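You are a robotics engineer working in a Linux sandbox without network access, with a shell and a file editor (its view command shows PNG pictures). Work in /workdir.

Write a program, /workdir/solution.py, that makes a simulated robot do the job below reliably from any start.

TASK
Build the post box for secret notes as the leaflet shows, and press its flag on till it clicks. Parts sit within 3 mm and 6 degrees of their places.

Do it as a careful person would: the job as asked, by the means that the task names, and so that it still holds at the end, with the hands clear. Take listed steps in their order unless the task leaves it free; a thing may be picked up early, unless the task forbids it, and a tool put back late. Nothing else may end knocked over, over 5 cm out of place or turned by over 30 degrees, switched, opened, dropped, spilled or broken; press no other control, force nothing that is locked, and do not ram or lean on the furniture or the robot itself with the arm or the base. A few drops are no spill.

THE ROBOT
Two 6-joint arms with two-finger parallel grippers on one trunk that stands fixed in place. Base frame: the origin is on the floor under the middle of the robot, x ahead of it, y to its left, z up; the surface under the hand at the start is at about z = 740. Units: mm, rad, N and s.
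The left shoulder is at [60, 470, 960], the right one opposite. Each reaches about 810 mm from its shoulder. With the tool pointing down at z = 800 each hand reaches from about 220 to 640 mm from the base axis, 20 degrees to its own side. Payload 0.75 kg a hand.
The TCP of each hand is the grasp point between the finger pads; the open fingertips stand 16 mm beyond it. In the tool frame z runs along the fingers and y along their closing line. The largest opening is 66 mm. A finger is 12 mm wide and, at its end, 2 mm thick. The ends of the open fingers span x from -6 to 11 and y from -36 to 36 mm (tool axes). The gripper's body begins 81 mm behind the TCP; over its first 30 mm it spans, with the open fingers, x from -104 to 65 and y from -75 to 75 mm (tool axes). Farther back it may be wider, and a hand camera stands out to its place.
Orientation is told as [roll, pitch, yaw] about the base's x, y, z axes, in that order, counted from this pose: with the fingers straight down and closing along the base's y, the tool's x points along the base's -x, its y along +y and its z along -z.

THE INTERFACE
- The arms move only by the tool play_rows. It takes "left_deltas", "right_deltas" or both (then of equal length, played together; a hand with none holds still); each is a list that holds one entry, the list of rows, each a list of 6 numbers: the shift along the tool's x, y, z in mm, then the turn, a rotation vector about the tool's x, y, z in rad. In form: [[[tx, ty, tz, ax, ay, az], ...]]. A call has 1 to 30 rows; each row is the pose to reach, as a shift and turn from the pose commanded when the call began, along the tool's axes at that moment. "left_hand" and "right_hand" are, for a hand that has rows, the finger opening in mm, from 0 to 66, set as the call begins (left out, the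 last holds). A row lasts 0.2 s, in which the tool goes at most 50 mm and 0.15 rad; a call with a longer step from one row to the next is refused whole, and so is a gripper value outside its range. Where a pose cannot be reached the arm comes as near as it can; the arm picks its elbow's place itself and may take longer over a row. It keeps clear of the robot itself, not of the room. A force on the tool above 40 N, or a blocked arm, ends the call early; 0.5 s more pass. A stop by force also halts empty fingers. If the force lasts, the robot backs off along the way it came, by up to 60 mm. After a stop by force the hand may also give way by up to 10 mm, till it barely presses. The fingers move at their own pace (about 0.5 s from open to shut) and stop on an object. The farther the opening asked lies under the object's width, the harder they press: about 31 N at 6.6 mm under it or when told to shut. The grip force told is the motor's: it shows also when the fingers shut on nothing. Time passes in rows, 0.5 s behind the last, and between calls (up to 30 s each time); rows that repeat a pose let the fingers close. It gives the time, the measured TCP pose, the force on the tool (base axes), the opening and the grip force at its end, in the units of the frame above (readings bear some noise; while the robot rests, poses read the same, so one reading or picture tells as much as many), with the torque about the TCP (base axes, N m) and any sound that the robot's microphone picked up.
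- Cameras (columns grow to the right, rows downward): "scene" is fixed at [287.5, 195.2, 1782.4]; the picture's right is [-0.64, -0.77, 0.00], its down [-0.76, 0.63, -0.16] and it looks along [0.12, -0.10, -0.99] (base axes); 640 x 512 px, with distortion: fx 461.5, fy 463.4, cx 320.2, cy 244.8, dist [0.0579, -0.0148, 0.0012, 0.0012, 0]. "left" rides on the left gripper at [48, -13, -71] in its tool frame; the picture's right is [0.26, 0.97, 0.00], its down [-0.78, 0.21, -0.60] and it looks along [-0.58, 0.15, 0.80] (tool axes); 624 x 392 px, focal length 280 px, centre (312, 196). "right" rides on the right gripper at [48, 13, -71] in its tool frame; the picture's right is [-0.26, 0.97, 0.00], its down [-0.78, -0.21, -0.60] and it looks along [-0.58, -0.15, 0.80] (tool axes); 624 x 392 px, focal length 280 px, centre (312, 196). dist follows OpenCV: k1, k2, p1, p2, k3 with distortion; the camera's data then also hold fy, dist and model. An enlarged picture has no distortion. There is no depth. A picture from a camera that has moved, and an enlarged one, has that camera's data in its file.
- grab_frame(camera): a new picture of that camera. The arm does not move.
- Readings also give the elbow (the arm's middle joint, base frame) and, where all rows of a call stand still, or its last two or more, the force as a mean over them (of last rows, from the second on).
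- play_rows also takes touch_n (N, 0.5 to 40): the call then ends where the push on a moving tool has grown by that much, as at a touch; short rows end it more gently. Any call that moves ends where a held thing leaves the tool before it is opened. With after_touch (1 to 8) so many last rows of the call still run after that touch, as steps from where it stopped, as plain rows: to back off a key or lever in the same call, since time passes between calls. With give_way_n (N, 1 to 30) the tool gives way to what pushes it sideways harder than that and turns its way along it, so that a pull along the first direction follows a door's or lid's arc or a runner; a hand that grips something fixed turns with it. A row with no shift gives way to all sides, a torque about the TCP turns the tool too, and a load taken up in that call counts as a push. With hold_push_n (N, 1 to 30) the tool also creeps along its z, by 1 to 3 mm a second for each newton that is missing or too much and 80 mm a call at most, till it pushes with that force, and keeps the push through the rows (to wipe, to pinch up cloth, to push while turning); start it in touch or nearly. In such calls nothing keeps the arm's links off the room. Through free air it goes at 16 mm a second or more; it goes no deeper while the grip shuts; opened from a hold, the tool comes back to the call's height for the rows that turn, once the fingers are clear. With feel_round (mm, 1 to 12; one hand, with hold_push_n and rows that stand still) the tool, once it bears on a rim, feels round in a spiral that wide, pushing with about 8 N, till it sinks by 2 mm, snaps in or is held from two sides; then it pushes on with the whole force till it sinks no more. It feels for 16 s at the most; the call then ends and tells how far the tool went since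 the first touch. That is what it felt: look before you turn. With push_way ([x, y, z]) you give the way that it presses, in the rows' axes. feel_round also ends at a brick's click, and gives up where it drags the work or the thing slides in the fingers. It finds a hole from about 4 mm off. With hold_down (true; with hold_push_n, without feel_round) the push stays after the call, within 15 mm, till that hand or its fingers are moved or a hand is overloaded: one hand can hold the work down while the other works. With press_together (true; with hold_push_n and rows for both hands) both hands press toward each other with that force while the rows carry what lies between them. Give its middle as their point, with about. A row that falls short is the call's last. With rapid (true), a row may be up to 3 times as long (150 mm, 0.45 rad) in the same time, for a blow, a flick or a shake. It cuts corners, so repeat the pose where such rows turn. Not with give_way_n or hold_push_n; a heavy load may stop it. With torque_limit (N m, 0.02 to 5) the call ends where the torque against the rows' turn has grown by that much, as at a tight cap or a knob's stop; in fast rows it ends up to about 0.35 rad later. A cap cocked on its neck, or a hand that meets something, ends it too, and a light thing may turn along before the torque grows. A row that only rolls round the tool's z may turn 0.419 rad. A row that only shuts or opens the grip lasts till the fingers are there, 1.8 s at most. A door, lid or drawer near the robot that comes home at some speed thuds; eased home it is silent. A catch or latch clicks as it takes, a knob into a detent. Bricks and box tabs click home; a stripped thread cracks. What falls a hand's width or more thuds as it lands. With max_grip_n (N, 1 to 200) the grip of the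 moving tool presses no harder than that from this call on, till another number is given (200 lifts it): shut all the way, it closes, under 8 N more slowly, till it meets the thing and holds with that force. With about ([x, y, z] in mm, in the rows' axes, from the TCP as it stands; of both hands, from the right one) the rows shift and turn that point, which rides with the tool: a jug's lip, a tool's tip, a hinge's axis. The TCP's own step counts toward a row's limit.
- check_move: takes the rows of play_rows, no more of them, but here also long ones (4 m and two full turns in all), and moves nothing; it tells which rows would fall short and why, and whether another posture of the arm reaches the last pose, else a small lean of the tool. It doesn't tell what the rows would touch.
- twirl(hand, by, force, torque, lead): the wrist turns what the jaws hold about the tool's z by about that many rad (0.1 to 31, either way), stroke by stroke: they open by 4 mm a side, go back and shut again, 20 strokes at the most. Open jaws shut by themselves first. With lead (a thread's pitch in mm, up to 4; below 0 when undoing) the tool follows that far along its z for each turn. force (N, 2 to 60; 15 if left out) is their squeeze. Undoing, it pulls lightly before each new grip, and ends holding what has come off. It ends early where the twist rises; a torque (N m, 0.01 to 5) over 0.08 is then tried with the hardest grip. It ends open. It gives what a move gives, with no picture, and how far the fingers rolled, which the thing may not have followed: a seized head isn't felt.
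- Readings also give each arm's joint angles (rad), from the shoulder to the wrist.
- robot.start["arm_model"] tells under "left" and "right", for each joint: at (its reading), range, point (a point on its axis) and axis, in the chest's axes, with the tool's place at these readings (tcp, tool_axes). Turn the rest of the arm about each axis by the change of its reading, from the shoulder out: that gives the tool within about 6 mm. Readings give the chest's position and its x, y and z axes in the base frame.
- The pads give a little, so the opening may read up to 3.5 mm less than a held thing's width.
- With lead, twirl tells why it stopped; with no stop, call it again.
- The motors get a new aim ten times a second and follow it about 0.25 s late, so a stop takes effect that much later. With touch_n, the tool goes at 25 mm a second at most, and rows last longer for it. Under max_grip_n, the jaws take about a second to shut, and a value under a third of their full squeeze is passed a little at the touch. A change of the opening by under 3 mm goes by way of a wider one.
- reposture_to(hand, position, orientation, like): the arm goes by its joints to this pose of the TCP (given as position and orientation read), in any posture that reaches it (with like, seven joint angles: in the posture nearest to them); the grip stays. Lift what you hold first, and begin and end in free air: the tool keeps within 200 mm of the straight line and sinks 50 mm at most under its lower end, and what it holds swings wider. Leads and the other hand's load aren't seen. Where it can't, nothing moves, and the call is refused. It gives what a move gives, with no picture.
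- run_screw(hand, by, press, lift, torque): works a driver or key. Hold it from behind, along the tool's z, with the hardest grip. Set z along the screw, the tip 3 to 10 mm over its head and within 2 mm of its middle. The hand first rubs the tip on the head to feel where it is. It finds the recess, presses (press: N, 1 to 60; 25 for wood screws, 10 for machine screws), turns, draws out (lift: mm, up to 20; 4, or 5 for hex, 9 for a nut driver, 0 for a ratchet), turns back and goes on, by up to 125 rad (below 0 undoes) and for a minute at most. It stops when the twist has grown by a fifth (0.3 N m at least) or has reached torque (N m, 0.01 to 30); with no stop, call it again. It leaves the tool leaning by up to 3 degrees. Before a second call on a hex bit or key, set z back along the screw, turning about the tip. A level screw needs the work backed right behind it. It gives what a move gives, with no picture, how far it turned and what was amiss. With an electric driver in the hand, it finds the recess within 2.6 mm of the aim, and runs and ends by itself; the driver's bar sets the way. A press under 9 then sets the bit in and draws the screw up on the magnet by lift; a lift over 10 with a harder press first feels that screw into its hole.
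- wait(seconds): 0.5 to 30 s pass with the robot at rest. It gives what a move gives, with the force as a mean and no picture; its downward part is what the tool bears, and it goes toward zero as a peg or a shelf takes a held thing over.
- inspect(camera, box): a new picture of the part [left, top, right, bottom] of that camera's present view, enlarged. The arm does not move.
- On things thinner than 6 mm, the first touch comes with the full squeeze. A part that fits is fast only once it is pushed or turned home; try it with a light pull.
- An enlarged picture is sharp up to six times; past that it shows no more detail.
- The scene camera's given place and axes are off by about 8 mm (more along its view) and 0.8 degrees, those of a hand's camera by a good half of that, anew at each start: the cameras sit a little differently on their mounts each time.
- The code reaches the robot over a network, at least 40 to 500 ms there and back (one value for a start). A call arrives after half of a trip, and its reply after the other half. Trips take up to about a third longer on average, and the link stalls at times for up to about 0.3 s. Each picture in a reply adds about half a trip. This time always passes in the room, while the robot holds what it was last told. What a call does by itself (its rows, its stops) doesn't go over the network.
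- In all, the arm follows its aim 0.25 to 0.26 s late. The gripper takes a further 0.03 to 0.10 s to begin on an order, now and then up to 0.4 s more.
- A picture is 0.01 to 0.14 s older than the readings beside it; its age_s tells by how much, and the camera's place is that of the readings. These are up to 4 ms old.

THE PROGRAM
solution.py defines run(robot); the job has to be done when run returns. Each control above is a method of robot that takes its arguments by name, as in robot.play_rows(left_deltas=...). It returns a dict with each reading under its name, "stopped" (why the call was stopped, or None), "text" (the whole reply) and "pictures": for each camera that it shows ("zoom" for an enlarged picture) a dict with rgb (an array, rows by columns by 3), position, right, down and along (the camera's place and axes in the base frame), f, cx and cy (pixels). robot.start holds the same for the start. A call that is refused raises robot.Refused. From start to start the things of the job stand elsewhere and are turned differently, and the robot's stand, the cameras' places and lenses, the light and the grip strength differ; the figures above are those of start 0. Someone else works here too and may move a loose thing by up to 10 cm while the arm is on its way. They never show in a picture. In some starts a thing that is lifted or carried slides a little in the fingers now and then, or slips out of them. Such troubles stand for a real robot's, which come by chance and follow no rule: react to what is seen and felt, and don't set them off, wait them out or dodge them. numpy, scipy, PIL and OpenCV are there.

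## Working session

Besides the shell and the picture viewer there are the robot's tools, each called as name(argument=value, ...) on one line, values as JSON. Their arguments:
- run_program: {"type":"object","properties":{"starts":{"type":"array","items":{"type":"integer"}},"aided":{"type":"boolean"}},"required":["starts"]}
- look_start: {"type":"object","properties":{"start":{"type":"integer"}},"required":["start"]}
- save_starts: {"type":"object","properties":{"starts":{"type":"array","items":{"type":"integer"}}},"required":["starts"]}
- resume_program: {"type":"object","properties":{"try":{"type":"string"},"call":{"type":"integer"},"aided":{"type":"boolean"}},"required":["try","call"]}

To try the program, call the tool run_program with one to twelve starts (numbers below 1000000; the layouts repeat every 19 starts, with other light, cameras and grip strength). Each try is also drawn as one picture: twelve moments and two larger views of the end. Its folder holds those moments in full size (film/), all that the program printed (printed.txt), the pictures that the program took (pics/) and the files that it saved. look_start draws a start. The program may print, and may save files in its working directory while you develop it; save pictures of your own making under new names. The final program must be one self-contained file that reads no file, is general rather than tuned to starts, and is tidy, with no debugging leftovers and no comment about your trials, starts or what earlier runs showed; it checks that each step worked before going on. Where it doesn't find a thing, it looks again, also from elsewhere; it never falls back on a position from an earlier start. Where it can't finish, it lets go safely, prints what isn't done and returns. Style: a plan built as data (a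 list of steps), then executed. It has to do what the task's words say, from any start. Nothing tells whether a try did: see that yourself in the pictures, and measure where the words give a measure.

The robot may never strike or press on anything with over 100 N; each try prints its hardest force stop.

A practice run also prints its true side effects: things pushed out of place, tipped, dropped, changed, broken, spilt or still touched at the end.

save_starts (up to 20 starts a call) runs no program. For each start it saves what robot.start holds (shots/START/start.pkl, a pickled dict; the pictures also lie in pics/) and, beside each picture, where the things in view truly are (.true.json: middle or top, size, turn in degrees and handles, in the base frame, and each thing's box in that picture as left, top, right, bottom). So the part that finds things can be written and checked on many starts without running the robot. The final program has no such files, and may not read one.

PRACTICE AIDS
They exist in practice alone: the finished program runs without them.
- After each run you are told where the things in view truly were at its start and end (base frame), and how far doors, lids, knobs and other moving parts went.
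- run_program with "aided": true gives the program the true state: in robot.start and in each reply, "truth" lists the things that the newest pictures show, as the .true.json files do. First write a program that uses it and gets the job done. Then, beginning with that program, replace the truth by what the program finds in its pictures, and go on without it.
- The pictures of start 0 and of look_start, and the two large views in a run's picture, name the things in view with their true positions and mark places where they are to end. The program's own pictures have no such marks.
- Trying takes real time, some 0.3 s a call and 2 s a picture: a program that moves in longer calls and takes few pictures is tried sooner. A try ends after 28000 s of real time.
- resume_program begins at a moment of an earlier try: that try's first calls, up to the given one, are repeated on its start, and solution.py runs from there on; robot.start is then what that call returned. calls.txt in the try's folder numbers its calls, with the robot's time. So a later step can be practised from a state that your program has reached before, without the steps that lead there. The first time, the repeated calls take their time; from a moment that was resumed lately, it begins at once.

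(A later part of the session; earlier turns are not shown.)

```bash
cd /workdir; ls; ls dev dev/src; wc -l dev/src/*; cat dev/lg.sh; cat dev/off.py; cat dev/ed.py
```

```text
a.png
dev
pics
runs
shots
solution.py
start0
dev:
__pycache__
a.png
b.png
build.py
c.png
col.py
d.png
dbg.py
dv.py
e.png
ed.py
ex0.py
ex1.py
ex2.py
ex3.py
ex4.py
ex5.py
ex6.py
ex7.py
ex8.py
fing.py
fing2.py
fk1.py
fk2.py
lay.py
layouts.pkl
lg.sh
m.py
m0.png
m1.png
m2.png
m3.png
m4.png
meas.py
meas2.py
mont.py
off.py
p.py
pl.py
plot.py
sm.py
sol.py
src
src_035
vis.py
xl.py

dev/src:
10_geometry.py
20_shapes.py
30_vision.py
40_arm.py
50_plan.py
60_table.py
70_survey.py
80_job.py
90_run.py
   133 dev/src/10_geometry.py
   222 dev/src/20_shapes.py
   298 dev/src/30_vision.py
   249 dev/src/40_arm.py
   144 dev/src/50_plan.py
   215 dev/src/60_table.py
   327 dev/src/70_survey.py
   360 dev/src/80_job.py
    46 dev/src/90_run.py
  1994 total
#!/bin/bash
# usage: lg.sh run [grep -v pattern]
cut -c1-190 /workdir/runs/$1/log.txt | sed 's/  */ /g; s/\[ /[/g; s/ trim \[.*\]//' | grep -vE "${2:-^$}"
# offline replay: load(run, 'NNNN_gauge') -> J, args, kwargs
import sys,os,glob,pickle
sys.path.insert(0,'/workdir/dev')
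src=open('/workdir/dev/sol.py').read()+open('/workdir/dev/dbg.py').read()+open('/workdir/dev/dv.py').read().replace("for _n in ('gauge'","for _n in () and ('gauge'")
exec(compile(src,'sol','exec'))
class Fake:
    def __init__(s,d,n):
        s.d,s.n,s.clock=d,n,0; s.Refused=KeyError
        calls=[int(l.split()[0]) for l in open(d+'/calls.txt') if l.split()[-1:]==['inspect']]
        pics=sorted(glob.glob(d+'/pics/*_zoom.png'),key=lambda f:int(os.path.basename(f).split('_')[0]))
        assert len(calls)==len(pics),(len(calls),len(pics))
        s.todo=[(c,p) for c,p in zip(calls,pics) if c>n]
    def inspect(s,camera,box):
        s.n,p=s.todo.pop(0)
        return {'pictures':{'zoom':loadpic(p)}}
def load(run,name):
    d=glob.glob('/workdir/runs/'+run)[0]; f=glob.glob(d+'/st/'+name+'*')[0]; rb=RB[0]=Fake(d,int(os.path.basename(f)[:4]))
    class U(pickle.Unpickler):
        def persistent_load(s,p): return rb if p[0]=='robot' else SHAPES[p[1]] if p[0]=='shape' else np.zeros(p[1],np.uint8)
    J,a,k,NIM[0]=U(open(f,'rb')).load(); os.makedirs('/tmp/off',exist_ok=True); os.chdir('/tmp/off')
    return J,a,k
def sub(f,*pairs):
    import glob
    f=glob.glob('/workdir/dev/src/'+f+'*')[0]; s=open(f).read()
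    for a,b in zip(pairs[::2],pairs[1::2]):
        assert s.count(a)==1,(f,a,s.count(a)); s=s.replace(a,b)
    open(f,'w').write(s)
def cut(f,start,end,new):
    import glob
    f=glob.glob('/workdir/dev/src/'+f+'*')[0]; s=open(f).read()
    assert s.count(start)==1,(start,s.count(start)); a=s.index(start); b=s.index(end,a+len(start)) if end else len(s)
    open(f,'w').write(s[:a]+new+s[b:])
```

```bash
cd /workdir/dev/src; cat 10_geometry.py 20_shapes.py
```

```text
"""Builds the note post box: base, four posts, four walls, roof and flag.

Every part is located by fitting its edges in the pictures. One hand carries a
part while the other hand's camera watches it go in. Units: mm, rad, N, s.
"""
import contextlib
import copy
import functools
import itertools
import math
import re

import cv2
import numpy as np
from numpy.linalg import inv, norm
from scipy.ndimage import gaussian_filter, gaussian_filter1d
from scipy.optimize import least_squares
from scipy.sparse import coo_matrix
from scipy.sparse.csgraph import dijkstra
from scipy.spatial import KDTree
from scipy.spatial.transform import Rotation

TABLE = 740.0
UP = np.array([0.0, 0.0, 1.0])
DOWNWARD = np.diag([-1.0, 1.0, -1.0])  # tool axes at orientation [0, 0, 0]
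QUARTER = np.pi / 2


class Trouble(Exception):
    """A step did not work out."""


# ---------------------------------------------------------------- geometry

def unit(v):
    v = np.asarray(v, float)
    return v / np.maximum(norm(v, axis=-1, keepdims=True), 1e-12)


def skew(v):
    return np.array([[0, -v[2], v[1]], [v[2], 0, -v[0]], [-v[1], v[0], 0.0]])


def turn(vector):
    """The rotation matrix of a rotation vector."""
    angle = max(float(np.sqrt(np.dot(vector, vector))), 1e-12)
    k = skew(np.asarray(vector) / angle)
    return np.eye(3) + np.sin(angle) * k + (1 - np.cos(angle)) * k @ k


def rotvec(rotation):
    axis = np.array([rotation[2, 1] - rotation[1, 2], rotation[0, 2] - rotation[2, 0], rotation[1, 0] - rotation[0, 1]])
    sine, cosine = math.sqrt(axis @ axis) / 2, (rotation.trace() - 1) / 2
    if cosine < -0.9:
        return Rotation.from_matrix(rotation).as_rotvec()
    return axis * (math.atan2(sine, cosine) / max(2 * sine, 1e-12))


def spin(angle):
    c, s = math.cos(angle), math.sin(angle)
    return np.array([[c, -s, 0], [s, c, 0], [0, 0, 1.0]])


def pitch(angle):
    c, s = math.cos(angle), math.sin(angle)
    return np.array([[c, 0, s], [0, 1.0, 0], [-s, 0, c]])


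def pose(position=(0, 0, 0), rotation=np.eye(3)):
    result = np.eye(4)
    result[:3, :3], result[:3, 3] = rotation, position
    return result


def upright(x, y, yaw, z=TABLE):
    return pose((x, y, z), spin(yaw))


def yaw_of(frame):
    return np.arctan2(frame[1, 0] - frame[0, 1], frame[0, 0] + frame[1, 1])


def place_of(frame):
    return np.r_[frame[:2, 3], yaw_of(frame)]


def tilt_of(frame):
    return np.arccos(np.clip(frame[2, 2], -1, 1))


def wrap(angle, period=2 * np.pi):
    return (angle + period / 2) % period - period / 2


def apply(frame, points):
    return np.asarray(points, float) @ frame[:3, :3].T + frame[:3, 3]


def shifted(frame, offset):
    return pose(frame[:3, 3] + offset, frame[:3, :3])


def nudged(frame, twist):
    """The frame moved by a shift and a turn about its own origin, in base axes."""
    return pose(frame[:3, 3] + twist[:3], turn(twist[3:]) @ frame[:3, :3])


def difference(frame, other):
    """The twist that takes the other frame to this one."""
    return np.r_[frame[:3, 3] - other[:3, 3], rotvec(frame[:3, :3] @ other[:3, :3].T)]


def line(start, end, step=25.0):
    """Frames along the straight way from start to end, without the start."""
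    twist = difference(end, start)
    count = int(max(norm(twist[:3]), 300 * norm(twist[3:])) / step) + 1
    return [nudged(start, twist * (i + 1) / count) for i in range(count)]


def about(point, vector):
    """A turn about a point."""
    rotation = turn(vector)
    return pose(point - rotation @ point, rotation)


def rectangle(half_x, half_y, x=0.0, y=0.0):
    return [(x - half_x, y - half_y), (x + half_x, y - half_y),
            (x + half_x, y + half_y), (x - half_x, y + half_y)]


def grid(*axes):
    return np.array(list(itertools.product(*axes)), float)


# ---------------------------------------------------------------- the parts

WOOD, RED, BLUE, YELLOW, WHITE, GREEN, DULL = range(7)  # dull: what white and yellow become in deep shade
ON_EDGE = np.array([[0, 0, 1.0], [1, 0, 0], [0, 1, 0]])  # stands a drawn outline up in the y-z plane


class Shape:
    """Sample points on a part's edges, and the boxes that fill it."""

    def __init__(self, colour):
        self.colour = colour
        self.samples, self.boxes, self.edges = [], [], 0

    def edge(self, start, end, face_a, face_b, radius=0.0, colour=None):
        """An edge between two faces; with no faces, one flank of a cylinder."""
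        start, end = np.array(start, float), np.array(end, float)
        length = norm(end - start)
        margin = min(1.5 / length, 0.35)
        for share in np.linspace(margin, 1 - margin, int(np.clip(length / 3, 2, 20))):
            self.samples.append(np.r_[start + (end - start) * share, (end - start) / length, face_a, face_b,
                                      radius, self.colour if colour is None else colour, self.edges])
        self.edges += 1

    def prism(self, outline, low, high, radius=0.0, axes=np.eye(3), ends=(-1, 1), sides=True):
        corners = np.c_[np.array(outline, float), np.zeros(len(outline))]
        along = unit(np.roll(corners, -1, 0) - corners)
        outward = np.cross(along, UP)
        for i, j in zip(range(len(corners)), np.roll(range(len(corners)), -1)):
            edges = [(corners[i] + UP * z, corners[j] + UP * z, UP * end, outward[i])
                     for end, z in ((-1, low), (1, high)) if end in ends]
            if sides and np.cross(along[i], along[j])[2] > 0:
                edges.append((corners[j] + UP * low, corners[j] + UP * high, outward[i], outward[j]))
            for edge in edges:
                self.edge(*(np.array(edge) @ axes.T), radius)

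    def cylinder(self, size, low, high, radius, ends=(-1, 1), colour=None):
        colour = self.colour if colour is None else colour
        count = 28 if size > 5 else 12
        for end in ends:
            for i in range(count):
                out = turn(UP * 2 * np.pi * i / count)[:, 0]
                self.samples.append(np.r_[out * size + UP * (high if end > 0 else low), np.cross(UP, out),
                                          UP * end, out, radius, colour, self.edges + 4 * i // count])
            self.edges += 4
        for flank in (-size, size):
            self.edge(UP * low, UP * high, 0 * UP, 0 * UP, flank, colour)
        for x, y in ((0.92, 0.38), (0.71, 0.71), (0.38, 0.92)):
            self.box((-x * size, -y * size, low), (x * size, y * size, high))

    def box(self, low, high):
        self.boxes.append((low, high))

    def finish(self):
        table = np.array(self.samples)
        self.points, self.tangents, self.face_a, self.face_b = (table[:, i:i + 3] for i in (0, 3, 6, 9))
        self.radii, self.colours, self.edge_of = table[:, 12], table[:, 13].astype(int), table[:, 14].astype(int)
        self.boxes = np.array(self.boxes, float).reshape(-1, 2, 3)
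        low, high = self.points.min(0), self.points.max(0)
        self.corners = grid(*zip(low, high))
        self.middle, self.radius = (low + high) / 2, norm(high - low) / 2
        self.sparse = self.points[np.unique(np.round(self.points / 7), axis=0, return_index=True)[1]]
        return self

    def outline(self, eye):
        """The edge points as seen from the eye: place, whether it shows, whether
        it is a silhouette, and the direction away from the part."""
        sight = unit(eye - self.points)
        a, b = (self.face_a * sight).sum(1), (self.face_b * sight).sum(1)
        flank = ~self.face_a.any(1)
        bisector = self.face_a + self.face_b
        away = unit(np.cross(self.tangents, sight))
        away *= np.sign(np.where(flank, self.radii, (away * bisector).sum(1)))[:, None]
        silhouette = flank | (a * b < 0)
        core = self.points - bisector * (self.radii / (1 + (self.face_a * self.face_b).sum(1)))[:, None]
        points = core + np.abs(self.radii)[:, None] * np.where(silhouette[:, None], away, unit(bisector))
        shows = (flank | (np.maximum(a, b) > 0.08)) & ~self.hides(points, eye, -0.45)
        return points, shows, silhouette, away

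    def hides(self, points, eye, margin):
        """Which of the points this shape covers from the eye."""
        rays = (eye - points)[:, None]
        rays = np.where(np.abs(rays) < 1e-9, 1e-9, rays)
        near = (self.boxes[:, 0] - margin - points[:, None]) / rays
        far = (self.boxes[:, 1] + margin - points[:, None]) / rays
        enter, leave = np.minimum(near, far).max(2), np.maximum(near, far).min(2)
        return ((enter < leave) & (leave * norm(rays, axis=2) > 1.5) & (leave < 1)).any(1)

    def distance(self, points):
        """How far each point is from the solid."""
        beyond = np.maximum(self.boxes[:, 0] - points[:, None], points[:, None] - self.boxes[:, 1])
        return norm(np.maximum(beyond, 0), axis=2).min(1)


# Each part's origin is the middle of its underside.
BASE_TOP, SOCKET_FLOOR, SOCKET_PLACE, SOCKET_HALF = 20.0, 6.0, 42.0, 10.3
POST_HEIGHT, WALL_HEIGHT, PLUG_HEIGHT, KNOB_TOP, PEG_TOP = 90.0, 75.0, 6.0, 41.0, 50.0
RACK_SEATS = [pose((x, 0, 6)) for x in (-57, -19, 19, 57)]


def base_shape():
    shape = Shape(WOOD)
    shape.prism(rectangle(62, 62), 0, BASE_TOP)
    inner, outer = SOCKET_PLACE - SOCKET_HALF, SOCKET_PLACE + SOCKET_HALF
    for x, y in rectangle(SOCKET_PLACE, SOCKET_PLACE):
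        shape.prism(rectangle(SOCKET_HALF, SOCKET_HALF, x, y)[::-1], SOCKET_FLOOR, BASE_TOP, ends=(1,), sides=False)
    for low, high in ((-62, -outer), (-inner, inner), (outer, 62)):
        shape.box((low, -62, 0), (high, 62, BASE_TOP))
        shape.box((-62, low, 0), (62, high, BASE_TOP))
    return shape.finish()


def post_shape():
    """A post with its grooves facing +x and +y."""
    shape, g = Shape(WOOD), 2.3
    shape.prism([(-10, -10), (10, -10), (10, -g), (5, -g), (5, g), (10, g), (10, 10), (g, 10), (g, 5), (-g, 5),
                 (-g, 10), (-10, 10)], 0, POST_HEIGHT, 0.9)
    for low, high in (((-10, -10), (10, -g)), ((-10, -10), (-g, 10)), ((-10, -10), (5, 5)), ((g, g), (10, 10))):
        shape.box((*low, 0), (*high, POST_HEIGHT))
    return shape.finish()


def wall_shape(colour):
    """A wall in the y-z plane."""
    shape, w, h, c = Shape(colour), 36.5, WALL_HEIGHT, 3.0
    shape.prism([(c - w, 0), (w - c, 0), (w, c), (w, h - c), (w - c, h), (c - w, h), (-w, h - c), (-w, c)],
                -2, 2, 0.2, ON_EDGE, sides=False)
    shape.box((-2, -w, c), (2, w, h - c))
    shape.box((-2, c - w, 0), (2, w - c, h))
    return shape.finish()


def rack_shape():
    shape = Shape(WHITE)
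    shape.prism(rectangle(75, 48), 0, 18)
    shape.box((-75, -48, 0), (75, 48, 18))
    return shape.finish()


def roof_shape():
    shape, a, b = Shape(RED), 39.0, 31.0
    shape.prism(rectangle(58, 58), PLUG_HEIGHT, PLUG_HEIGHT + 4, 0.8)
    shape.box((-58, -58, PLUG_HEIGHT), (58, 58, PLUG_HEIGHT + 4))
    for half, top in ((45, 14), (32, 18), (18, 22)):
        shape.box((-half, -half, PLUG_HEIGHT), (half, half, top))
    shape.box((-a, -b, 0), (a, b, PLUG_HEIGHT))
    shape.box((-b, -a, 0), (b, a, PLUG_HEIGHT))
    shape.cylinder(11, 24, KNOB_TOP, 0.8, colour=WOOD)
    shape.cylinder(3, KNOB_TOP, PEG_TOP, 1.0, ends=(1,), colour=WOOD)
    return shape.finish()


def flag_shape():
    """The flag with its pennant toward +y."""
    shape = Shape(DULL)
    shape.cylinder(9, 0, 16, 0.8)
    shape.cylinder(2, 16, 58, 0, ends=())
    shape.prism([(2, 38.9), (26, 47.6), (2, 56.3)], -0.4, 0.4, 0, ON_EDGE, sides=False)
    shape.box((-0.5, 0, 44), (0.5, 14, 52))
    return shape.finish()


def block_shape(boxes):
    """A shape that only takes up room."""
    shape = Shape(DULL)
    shape.boxes = np.array(boxes, float)
    shape.points = shape.sparse = shape.corners = np.vstack([grid(*zip(low, high)) for low, high in shape.boxes])
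    shape.middle = shape.points.mean(0)
    shape.radius = norm(shape.points - shape.middle, axis=1).max()
    return shape


@functools.cache
def hand_shape(opening):
    """The boxes that hold the gripper, in tool axes."""
    boxes = [((-28, -77, -111), (28, 77, -72)), ((25, -30, -98), (68, 30, -60)),
             ((-106, -30, -150), (-25, 30, -84)), ((-36, -40, -240), (36, 40, -111))]
    for low, high, back, front, thick in (
            (12, 17, -4, 7.5, 3.5), (7, 12, -6, 9, 6), (-3, 7, -9, 12, 10), (-15, -3, -12, 15, 15),
            (-30, -15, -17, 19, 21), (-42, -30, -23, 24, 27), (-81, -42, -28, 28, 34)):
        boxes += [((back, opening / 2, low), (front, opening / 2 + thick, high)),
                  ((back, -opening / 2 - thick, low), (front, -opening / 2, high))]
    return block_shape(boxes)


SHAPES = {"base": base_shape(), "post": post_shape(), "rack": rack_shape(), "roof": roof_shape(),
          "flag": flag_shape(), "red wall": wall_shape(RED), "blue wall": wall_shape(BLUE),
          "yellow wall": wall_shape(YELLOW)}


class Body:
    """Something with a pose in the base frame: a part or a camera."""

    def __init__(self, kind, frame, shape=None):
        self.kind, self.frame = kind, frame
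        self.shape = shape or SHAPES.get(kind)
        self.holder, self.seat = None, None  # the base or rack that it sits in, and its pose on that
        self.seen, self.home = False, False  # home: it has been seen to sit right in the box

    @property
    def position(self):
        return self.frame[:3, 3]

    @property
    def middle(self):
        return apply(self.frame, self.shape.middle)

    @property
    def corners(self):
        return apply(self.frame, self.shape.corners)

    @property
    def fallen(self):
        """Whether a part that nothing holds doesn't stand upright on the table."""
        return tilt_of(self.frame) > 0.1 or self.position[2] > TABLE + 4.5

    def hides(self, points, eye, margin):
        back = inv(self.frame)
        return self.shape.hides(apply(back, points), apply(back, eye), margin)


PLATFORM = Body("platform", np.eye(4), block_shape([((-200, -700, TABLE), (195, 700, TABLE + 95))]))
```

```bash
cd /workdir/dev/src; cat 30_vision.py
```

```text
# ---------------------------------------------------------------- seeing

def chroma(rgb):
    logs = np.log(rgb + 8.0)
    return logs[..., 0] - logs[..., 1], logs[..., 2] - logs[..., 1]


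def colour_cast(rgb):
    """How a camera tints its pictures, judged by the green table."""
    a, b = chroma(rgb.astype(np.float32))
    table = (a < -0.07) & (b < -0.05) & (a + b < -0.2) & (rgb[..., 1] > 60)
    if table.mean() < 0.03:
        return np.array([0.01, -0.06])
    return np.array([np.median(a[table]) + 0.22, np.median(b[table]) + 0.15])


class View:
    """A picture without distortion, and the camera that took it."""

    def __init__(self, picture, camera, cast):
        self.camera, self.f = camera, picture["f"]
        self.centre = np.array([picture["cx"], picture["cy"]]) - 0.5
        self.rgb = picture["rgb"].astype(np.float32)
        self.size = np.array(self.rgb.shape[1::-1])
        smooth = cv2.GaussianBlur(self.rgb, (0, 0), 0.8)
        a, b = chroma(smooth)
        a, b, light = a - cast[0], b - cast[1], smooth.max(2)
        hue, strength = np.degrees(np.arctan2(-b, a)), np.hypot(a, b)
        robot = (light < 24) | ((light < 62) & (strength < 0.27))
        wood = (hue > 28) & (hue < 108) & (strength > 0.14) & ~robot
        red = (np.abs(hue) < 28) & (strength > 0.3) & ~robot
        blue = (hue > -165) & (hue < -60) & (strength > 0.15) & ~robot
        yellow = (hue > 66) & (hue < 112) & (strength > 0.42) & ~robot
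        green = ((hue > 112) | (hue < -165)) & (strength > 0.12) & ~robot
        self.masks = np.array([wood, red, blue, yellow, (strength < 0.2) & (light > 62), green, ~(red | blue | green)])
        thick = cv2.morphologyEx(robot.astype(np.uint8), cv2.MORPH_OPEN, np.ones((5, 5), np.uint8))
        self.robot = cv2.dilate(thick, np.ones((7, 7), np.uint8)) > 0
        self.covered = np.array([self.robot & (colour != DULL) for colour in range(len(self.masks))])
        self.edge_maps = {}

    def project(self, points):
        local = apply(inv(self.camera.frame), points)
        return local[..., :2] / np.maximum(local[..., 2:], 1.0) * self.f + self.centre

    def ray(self, pixels):
        flat = (np.asarray(pixels, float) - self.centre) / self.f
        return unit(np.concatenate([flat, np.ones_like(flat[..., :1])], -1)) @ self.camera.frame[:3, :3].T

    def at_height(self, pixels, z):
        ray = self.ray(pixels)
        return self.camera.position + ray * (z - self.camera.position[2]) / np.minimum(ray[..., 2:], -1e-3)

    def scale(self, point):
        """Pixels to the millimetre at a point."""
        return self.f / max(apply(inv(self.camera.frame), point)[2], 1.0)

    def inside(self, pixels, margin=3):
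        return ((pixels > margin) & (pixels < self.size - 1 - margin)).all(-1)

    def index(self, pixels):
        whole = np.clip(np.round(pixels), 0, self.size - 1).astype(int)
        return whole[..., 1], whole[..., 0]

    def sample(self, pixels):
        pixels = pixels.astype(np.float32)
        return cv2.remap(self.rgb, pixels[..., 0], pixels[..., 1], cv2.INTER_LINEAR, borderMode=cv2.BORDER_REPLICATE)

    def edge_map(self, colour, step):
        """For eight directions, how much each spot of the picture shrunk by step
        looks like an edge beside this colour."""
        if (colour, step) not in self.edge_maps:
            def shrink(image):
                return cv2.resize(image.astype(np.float32), None, fx=1 / step, fy=1 / step,
                                  interpolation=cv2.INTER_AREA)
            logs = cv2.GaussianBlur(np.log(shrink(self.rgb) + 25), (0, 0), 1.1)
            gx, gy = cv2.Sobel(logs, -1, 1, 0) / 8, cv2.Sobel(logs, -1, 0, 1) / 8
            near = cv2.dilate(shrink(self.masks[colour]), np.ones((3, 3), np.uint8))
            unknown = shrink(self.covered[colour]) > 0.5
            maps = []
            for angle in np.arange(8) * np.pi / 8:
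                c, s = np.cos(angle), np.sin(angle)
                across, along = norm(gx * c + gy * s, axis=2), norm(gy * c - gx * s, axis=2)
                maps.append(np.where(unknown, 0.3, near * (0.15 + 0.85 * np.clip((across - along) / 0.07, 0, 1))))
            self.edge_maps[colour, step] = np.array(maps, np.float32)
        return self.edge_maps[colour, step]


class Contour:
    """The edge points of a body that should show in a view."""

    def __init__(self, view, body, others=(), frame=None):
        frame = body.frame if frame is None else frame
        shape, eye = body.shape, view.camera.position
        points, shows, silhouette, away = shape.outline(apply(inv(frame), eye))
        world = apply(frame, points)
        for other in others:
            if other is not body and shows.any():
                shows[shows] = ~other.hides(world[shows], eye, 0.3)
        pixels = view.project(world)
        along = view.project(apply(frame, points + 0.1 * shape.tangents)) - pixels
        shows &= norm(along, axis=1) > 0.02 * view.scale(world.mean(0))
        normals = unit(along[:, ::-1] * (1, -1))
        normals *= np.where(((view.project(apply(frame, points + 0.1 * away)) - pixels) * normals).sum(1) < 0,
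                            -1, 1)[:, None]
        self.points, self.pixels, self.normals = points[shows], pixels[shows], normals[shows]
        self.silhouette, self.colours, self.edges = silhouette[shows], shape.colours[shows], shape.edge_of[shows]
        hands = [other.hides(world[shows], eye, 5) for other in others if other.kind == "hand"]
        self.doubtful = np.any(hands, 0) if hands else np.ones(shows.sum(), bool)  # the robot may be in front


class Match:
    """Where the picture's edges lie beside a body's contour, within reach pixels."""

    def __init__(self, view, body, others, reach, shift=(0, 0)):
        self.view, self.body = view, body
        contour = Contour(view, body, others)
        contour.pixels = contour.pixels + shift
        dark = view.covered[(contour.colours, *view.index(contour.pixels))]
        free = view.inside(contour.pixels) & ~(dark & contour.doubtful)
        pixels, normals = contour.pixels[free], contour.normals[free]
        offsets, found = self.search(pixels, normals, contour.colours[free], contour.silhouette[free],
                                     contour.doubtful[free], reach)
        self.expected = int((found | ~dark[free]).sum())
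        self.points, self.normals = contour.points[free][found], normals[found]
        self.targets = (pixels + offsets[:, None] * normals)[found]
        self.offsets, self.edges = offsets[found], contour.edges[free][found]
        self.scale = view.scale(body.middle)

    def search(self, pixels, normals, colours, silhouette, doubtful, reach):
        view, rows = self.view, np.arange(len(pixels))
        if not len(pixels):
            return np.zeros(0), np.zeros(0, bool)
        steps = np.arange(-np.ceil(reach) - 4, np.ceil(reach) + 4.1, 0.5)
        line = pixels[:, None] + steps[None, :, None] * normals[:, None]
        along = (normals[:, ::-1] * (1, -1))[:, None]
        profile = sum(view.sample(line + k * along) for k in (-1.5, -0.5, 0.5, 1.5)) / 4
        slope = 2 * norm(gaussian_filter1d(profile, 1.6, axis=1, order=1), axis=2)
        contrast = slope / (gaussian_filter1d(profile.mean(2), 2.5, axis=1) + 25)
        spots = colours[:, None], *view.index(line)
        own = view.masks[spots]
        inner = np.roll(own, 3, 1) | np.roll(own, 5, 1)
        outer = np.roll(own, -3, 1) | np.roll(own, -5, 1)
        peak = (slope >= np.roll(slope, 1, 1)) & (slope > np.roll(slope, -1, 1)) & (np.abs(steps) <= reach)
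        peak &= (inner | (outer & ~silhouette[:, None])) & (contrast > 0.022)
        peak &= ~(view.covered[spots] & doubtful[:, None])
        merit = peak * np.minimum(contrast, 0.25) ** 0.7 * np.exp(-(steps / reach) ** 2)
        best = np.clip(merit.argmax(1), 1, len(steps) - 2)
        a, b, c = slope[rows, best - 1], slope[rows, best], slope[rows, best + 1]
        fraction = np.clip(0.5 * (a - c) / np.minimum(a - 2 * b + c, -1e-9), -0.5, 0.5)
        return steps[best] + 0.5 * fraction, merit[rows, best] > 0

    @property
    def agreeing(self):
        return int((np.abs(self.offsets) < 0.7 + 0.15 * self.scale).sum())


class Prior:
    """What is known of a body's pose beforehand: in the base frame, or on an anchor body.
    The spreads of shift and turn hold at a pivot, a frame on the body, and along its axes."""

    def __init__(self, body, shift, twist, anchor=None, frame=None, pivot=np.eye(4)):
        self.body, self.anchor, self.pivot = body, anchor, pivot
        self.frame = body.frame if frame is None else frame
        self.spread = np.r_[np.ones(3) * shift, np.ones(3) * twist]


class Fit:
    """Moves the bodies and cameras that have priors till the bodies' edges lie on the pictures' edges.
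    Groups of bodies are first sought, each as a whole, up to search mm from their places."""

    def __init__(self, views, bodies, priors, others=(), reaches=(6, 4, 3, 2, 2), groups=(), search=0.0):
        self.free = list(dict.fromkeys(prior.body for prior in priors))
        others = list(dict.fromkeys([*bodies, *others]))
        if search:
            self.matches = []
            for view, group in itertools.product(views, groups):
                contours = [Contour(view, body, others) for body in group]
                shift, merit = slide(view, contours, search * view.scale(group[0].middle))
                if merit > 0.08:
                    self.matches += [Match(view, body, others, 6, shift) for body in group]
            for softness in (500, 60, 20):
                self.step(priors, softness)
        for reach in reaches:
            self.matches = [Match(view, body, others, reach) for view in views for body in bodies]
            for _ in range(2):
                self.step(priors, reach)
        self.matches = [Match(view, body, others, 3) for view in views for body in bodies]

    def columns(self, body):
        start = 6 * self.free.index(body)
        return slice(start, start + 6)

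    def step(self, priors, reach):
        size = 6 * len(self.free)
        blocks, errors = [], []
        for match in self.matches:
            view, body = match.view, match.body
            world = apply(body.frame, match.points)
            local = apply(inv(view.camera.frame), world)
            error = ((view.project(world) - match.targets) * match.normals).sum(1)
            slope = np.c_[match.normals, -(match.normals * local[:, :2]).sum(1) / local[:, 2]]
            slope = (slope * view.f / local[:, 2:]) @ view.camera.frame[:3, :3].T
            block = np.zeros((len(error), size))
            for mover, sign in ((body, 1), (view.camera, -1)):
                if mover in self.free:
                    block[:, self.columns(mover)] = sign * np.c_[slope, np.cross(world - mover.position, slope)]
            noise = 0.5 + 0.15 * match.scale
            weight = 1 / noise / np.sqrt(1 + (error / max(0.3 * reach, 0.4 * noise)) ** 2) ** 1.5
            blocks.append(block * weight[:, None])
            errors.append(error * weight)
        for prior in priors:
            wanted = (prior.anchor.frame @ prior.frame if prior.anchor else prior.frame) @ prior.pivot
            weight = np.kron(np.eye(2), wanted[:3, :3].T) / prior.spread[:, None]
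            block = np.zeros((6, size))
            for mover, sign in ((prior.body, 1), (prior.anchor, -1)):
                if mover in self.free:
                    carry = np.eye(6)
                    carry[:3, 3:] = -skew(wanted[:3, 3] - mover.position)
                    block[:, self.columns(mover)] = sign * weight @ carry
            blocks.append(block)
            errors.append(weight @ difference(prior.body.frame @ prior.pivot, wanted))
        system = np.vstack(blocks)
        self.covariance = inv(system.T @ system)
        change = -self.covariance @ system.T @ np.concatenate(errors)
        for body in self.free:
            body.frame = nudged(body.frame, change[self.columns(body)])

    def support(self, bodies=None, view=None):
        """The share of the expected edge points that the pictures bear out."""
        chosen = [m for m in self.matches if (bodies is None or m.body in bodies) and view in (None, m.view)]
        return sum(m.agreeing for m in chosen) / (sum(m.expected for m in chosen) + 8)


def slide(view, contours, reach):
    """The shift in pixels, up to reach, that lays contours best on the picture's edges, and its merit."""
    step = int(np.clip(round(reach / 22), 1, 4))
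    span = int(reach / step) + 1
    total, count = np.zeros((2 * span + 1, 2 * span + 1), np.float32), 0
    for contour in contours:
        directions = np.round(np.arctan2(contour.normals[:, 1], contour.normals[:, 0]) * 8 / np.pi).astype(int) % 8
        spots = np.round((contour.pixels + 0.5) / step - 0.5).astype(int)
        for (x, y), direction, colour in zip(spots, directions, contour.colours):
            layer = view.edge_map(colour, step)[direction]
            left, top = max(x - span, 0), max(y - span, 0)
            right, bottom = min(x + span + 1, layer.shape[1]), min(y + span + 1, layer.shape[0])
            if left < right and top < bottom:
                total[top - y + span:bottom - y + span, left - x + span:right - x + span] += \
                    layer[top:bottom, left:right] - 0.3
                count += 1
    offsets = np.arange(-span, span + 1)
    total = total / max(count, 20) - 0.04 * (offsets[:, None] ** 2 + offsets ** 2) / span ** 2
    y, x = np.unravel_index(total.argmax(), total.shape)
    return np.array([offsets[x], offsets[y]]) * step, float(total[y, x])


def aim_camera(view, bodies, others, reach, rolls=(0.0,), ranges=(0.0,)):
    """Turns the view's camera so that the bodies fall on their pictures, up to reach mm away."""
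    camera, first = view.camera, view.camera.frame
    middle = np.mean([body.middle for body in bodies], 0)
    sight, best = middle - camera.position, None
    for roll, farther in itertools.product(rolls, ranges):
        camera.frame = nudged(first, np.r_[-sight * farther, unit(sight) * roll])
        shift, merit = slide(view, [Contour(view, body, others) for body in bodies], reach * view.scale(middle))
        if best is None or merit > best[0]:
            seen = view.ray(view.project(middle) + shift)
            best = merit, nudged(camera.frame, np.r_[0, 0, 0, np.cross(seen, unit(middle - camera.position))])
    camera.frame = best[1]


def picture_frame(picture):
    axes = np.array([picture["right"], picture["down"], picture["along"]]).T
    return pose(picture["position"], Rotation.from_matrix(axes).as_matrix())


class Eye:
    """A camera. Its mount is its frame on what carries it."""

    def __init__(self, robot, name):
        self.robot, self.name, self.given = robot, name, robot.start["pictures"][name]
        self.mount, self.cast = picture_frame(self.given), colour_cast(self.given["rgb"])

    @property
    def camera(self):
        return self.mount

    def picture(self, points, margin):
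        """A view of the points, enlarged till a margin in mm is left round them."""
        local = apply(inv(self.camera), points)
        depth, f = np.maximum(local[:, 2:], 20.0), self.given["f"]
        flat, size = local[:, :2] / depth, np.array(self.given["rgb"].shape[1::-1])
        bulge = 1 + self.given.get("dist", [0])[0] * np.minimum((flat ** 2).sum(1, keepdims=True), 1)
        pixels, border = flat * bulge * f + (self.given["cx"], self.given["cy"]), margin * f / depth
        low, high = np.clip((pixels - border).min(0), 0, size), np.clip((pixels + border).max(0), 0, size)
        span = size * np.clip(((high - low) / size).max(), 1 / 6, 0.99)
        corner = np.clip((low + high - span) / 2, 0, size - span)
        reply = self.robot.inspect(camera=self.name, box=[int(round(v)) for v in (*corner, *(corner + span))])
        return View(reply["pictures"]["zoom"], Body("camera", self.camera), self.cast)
```

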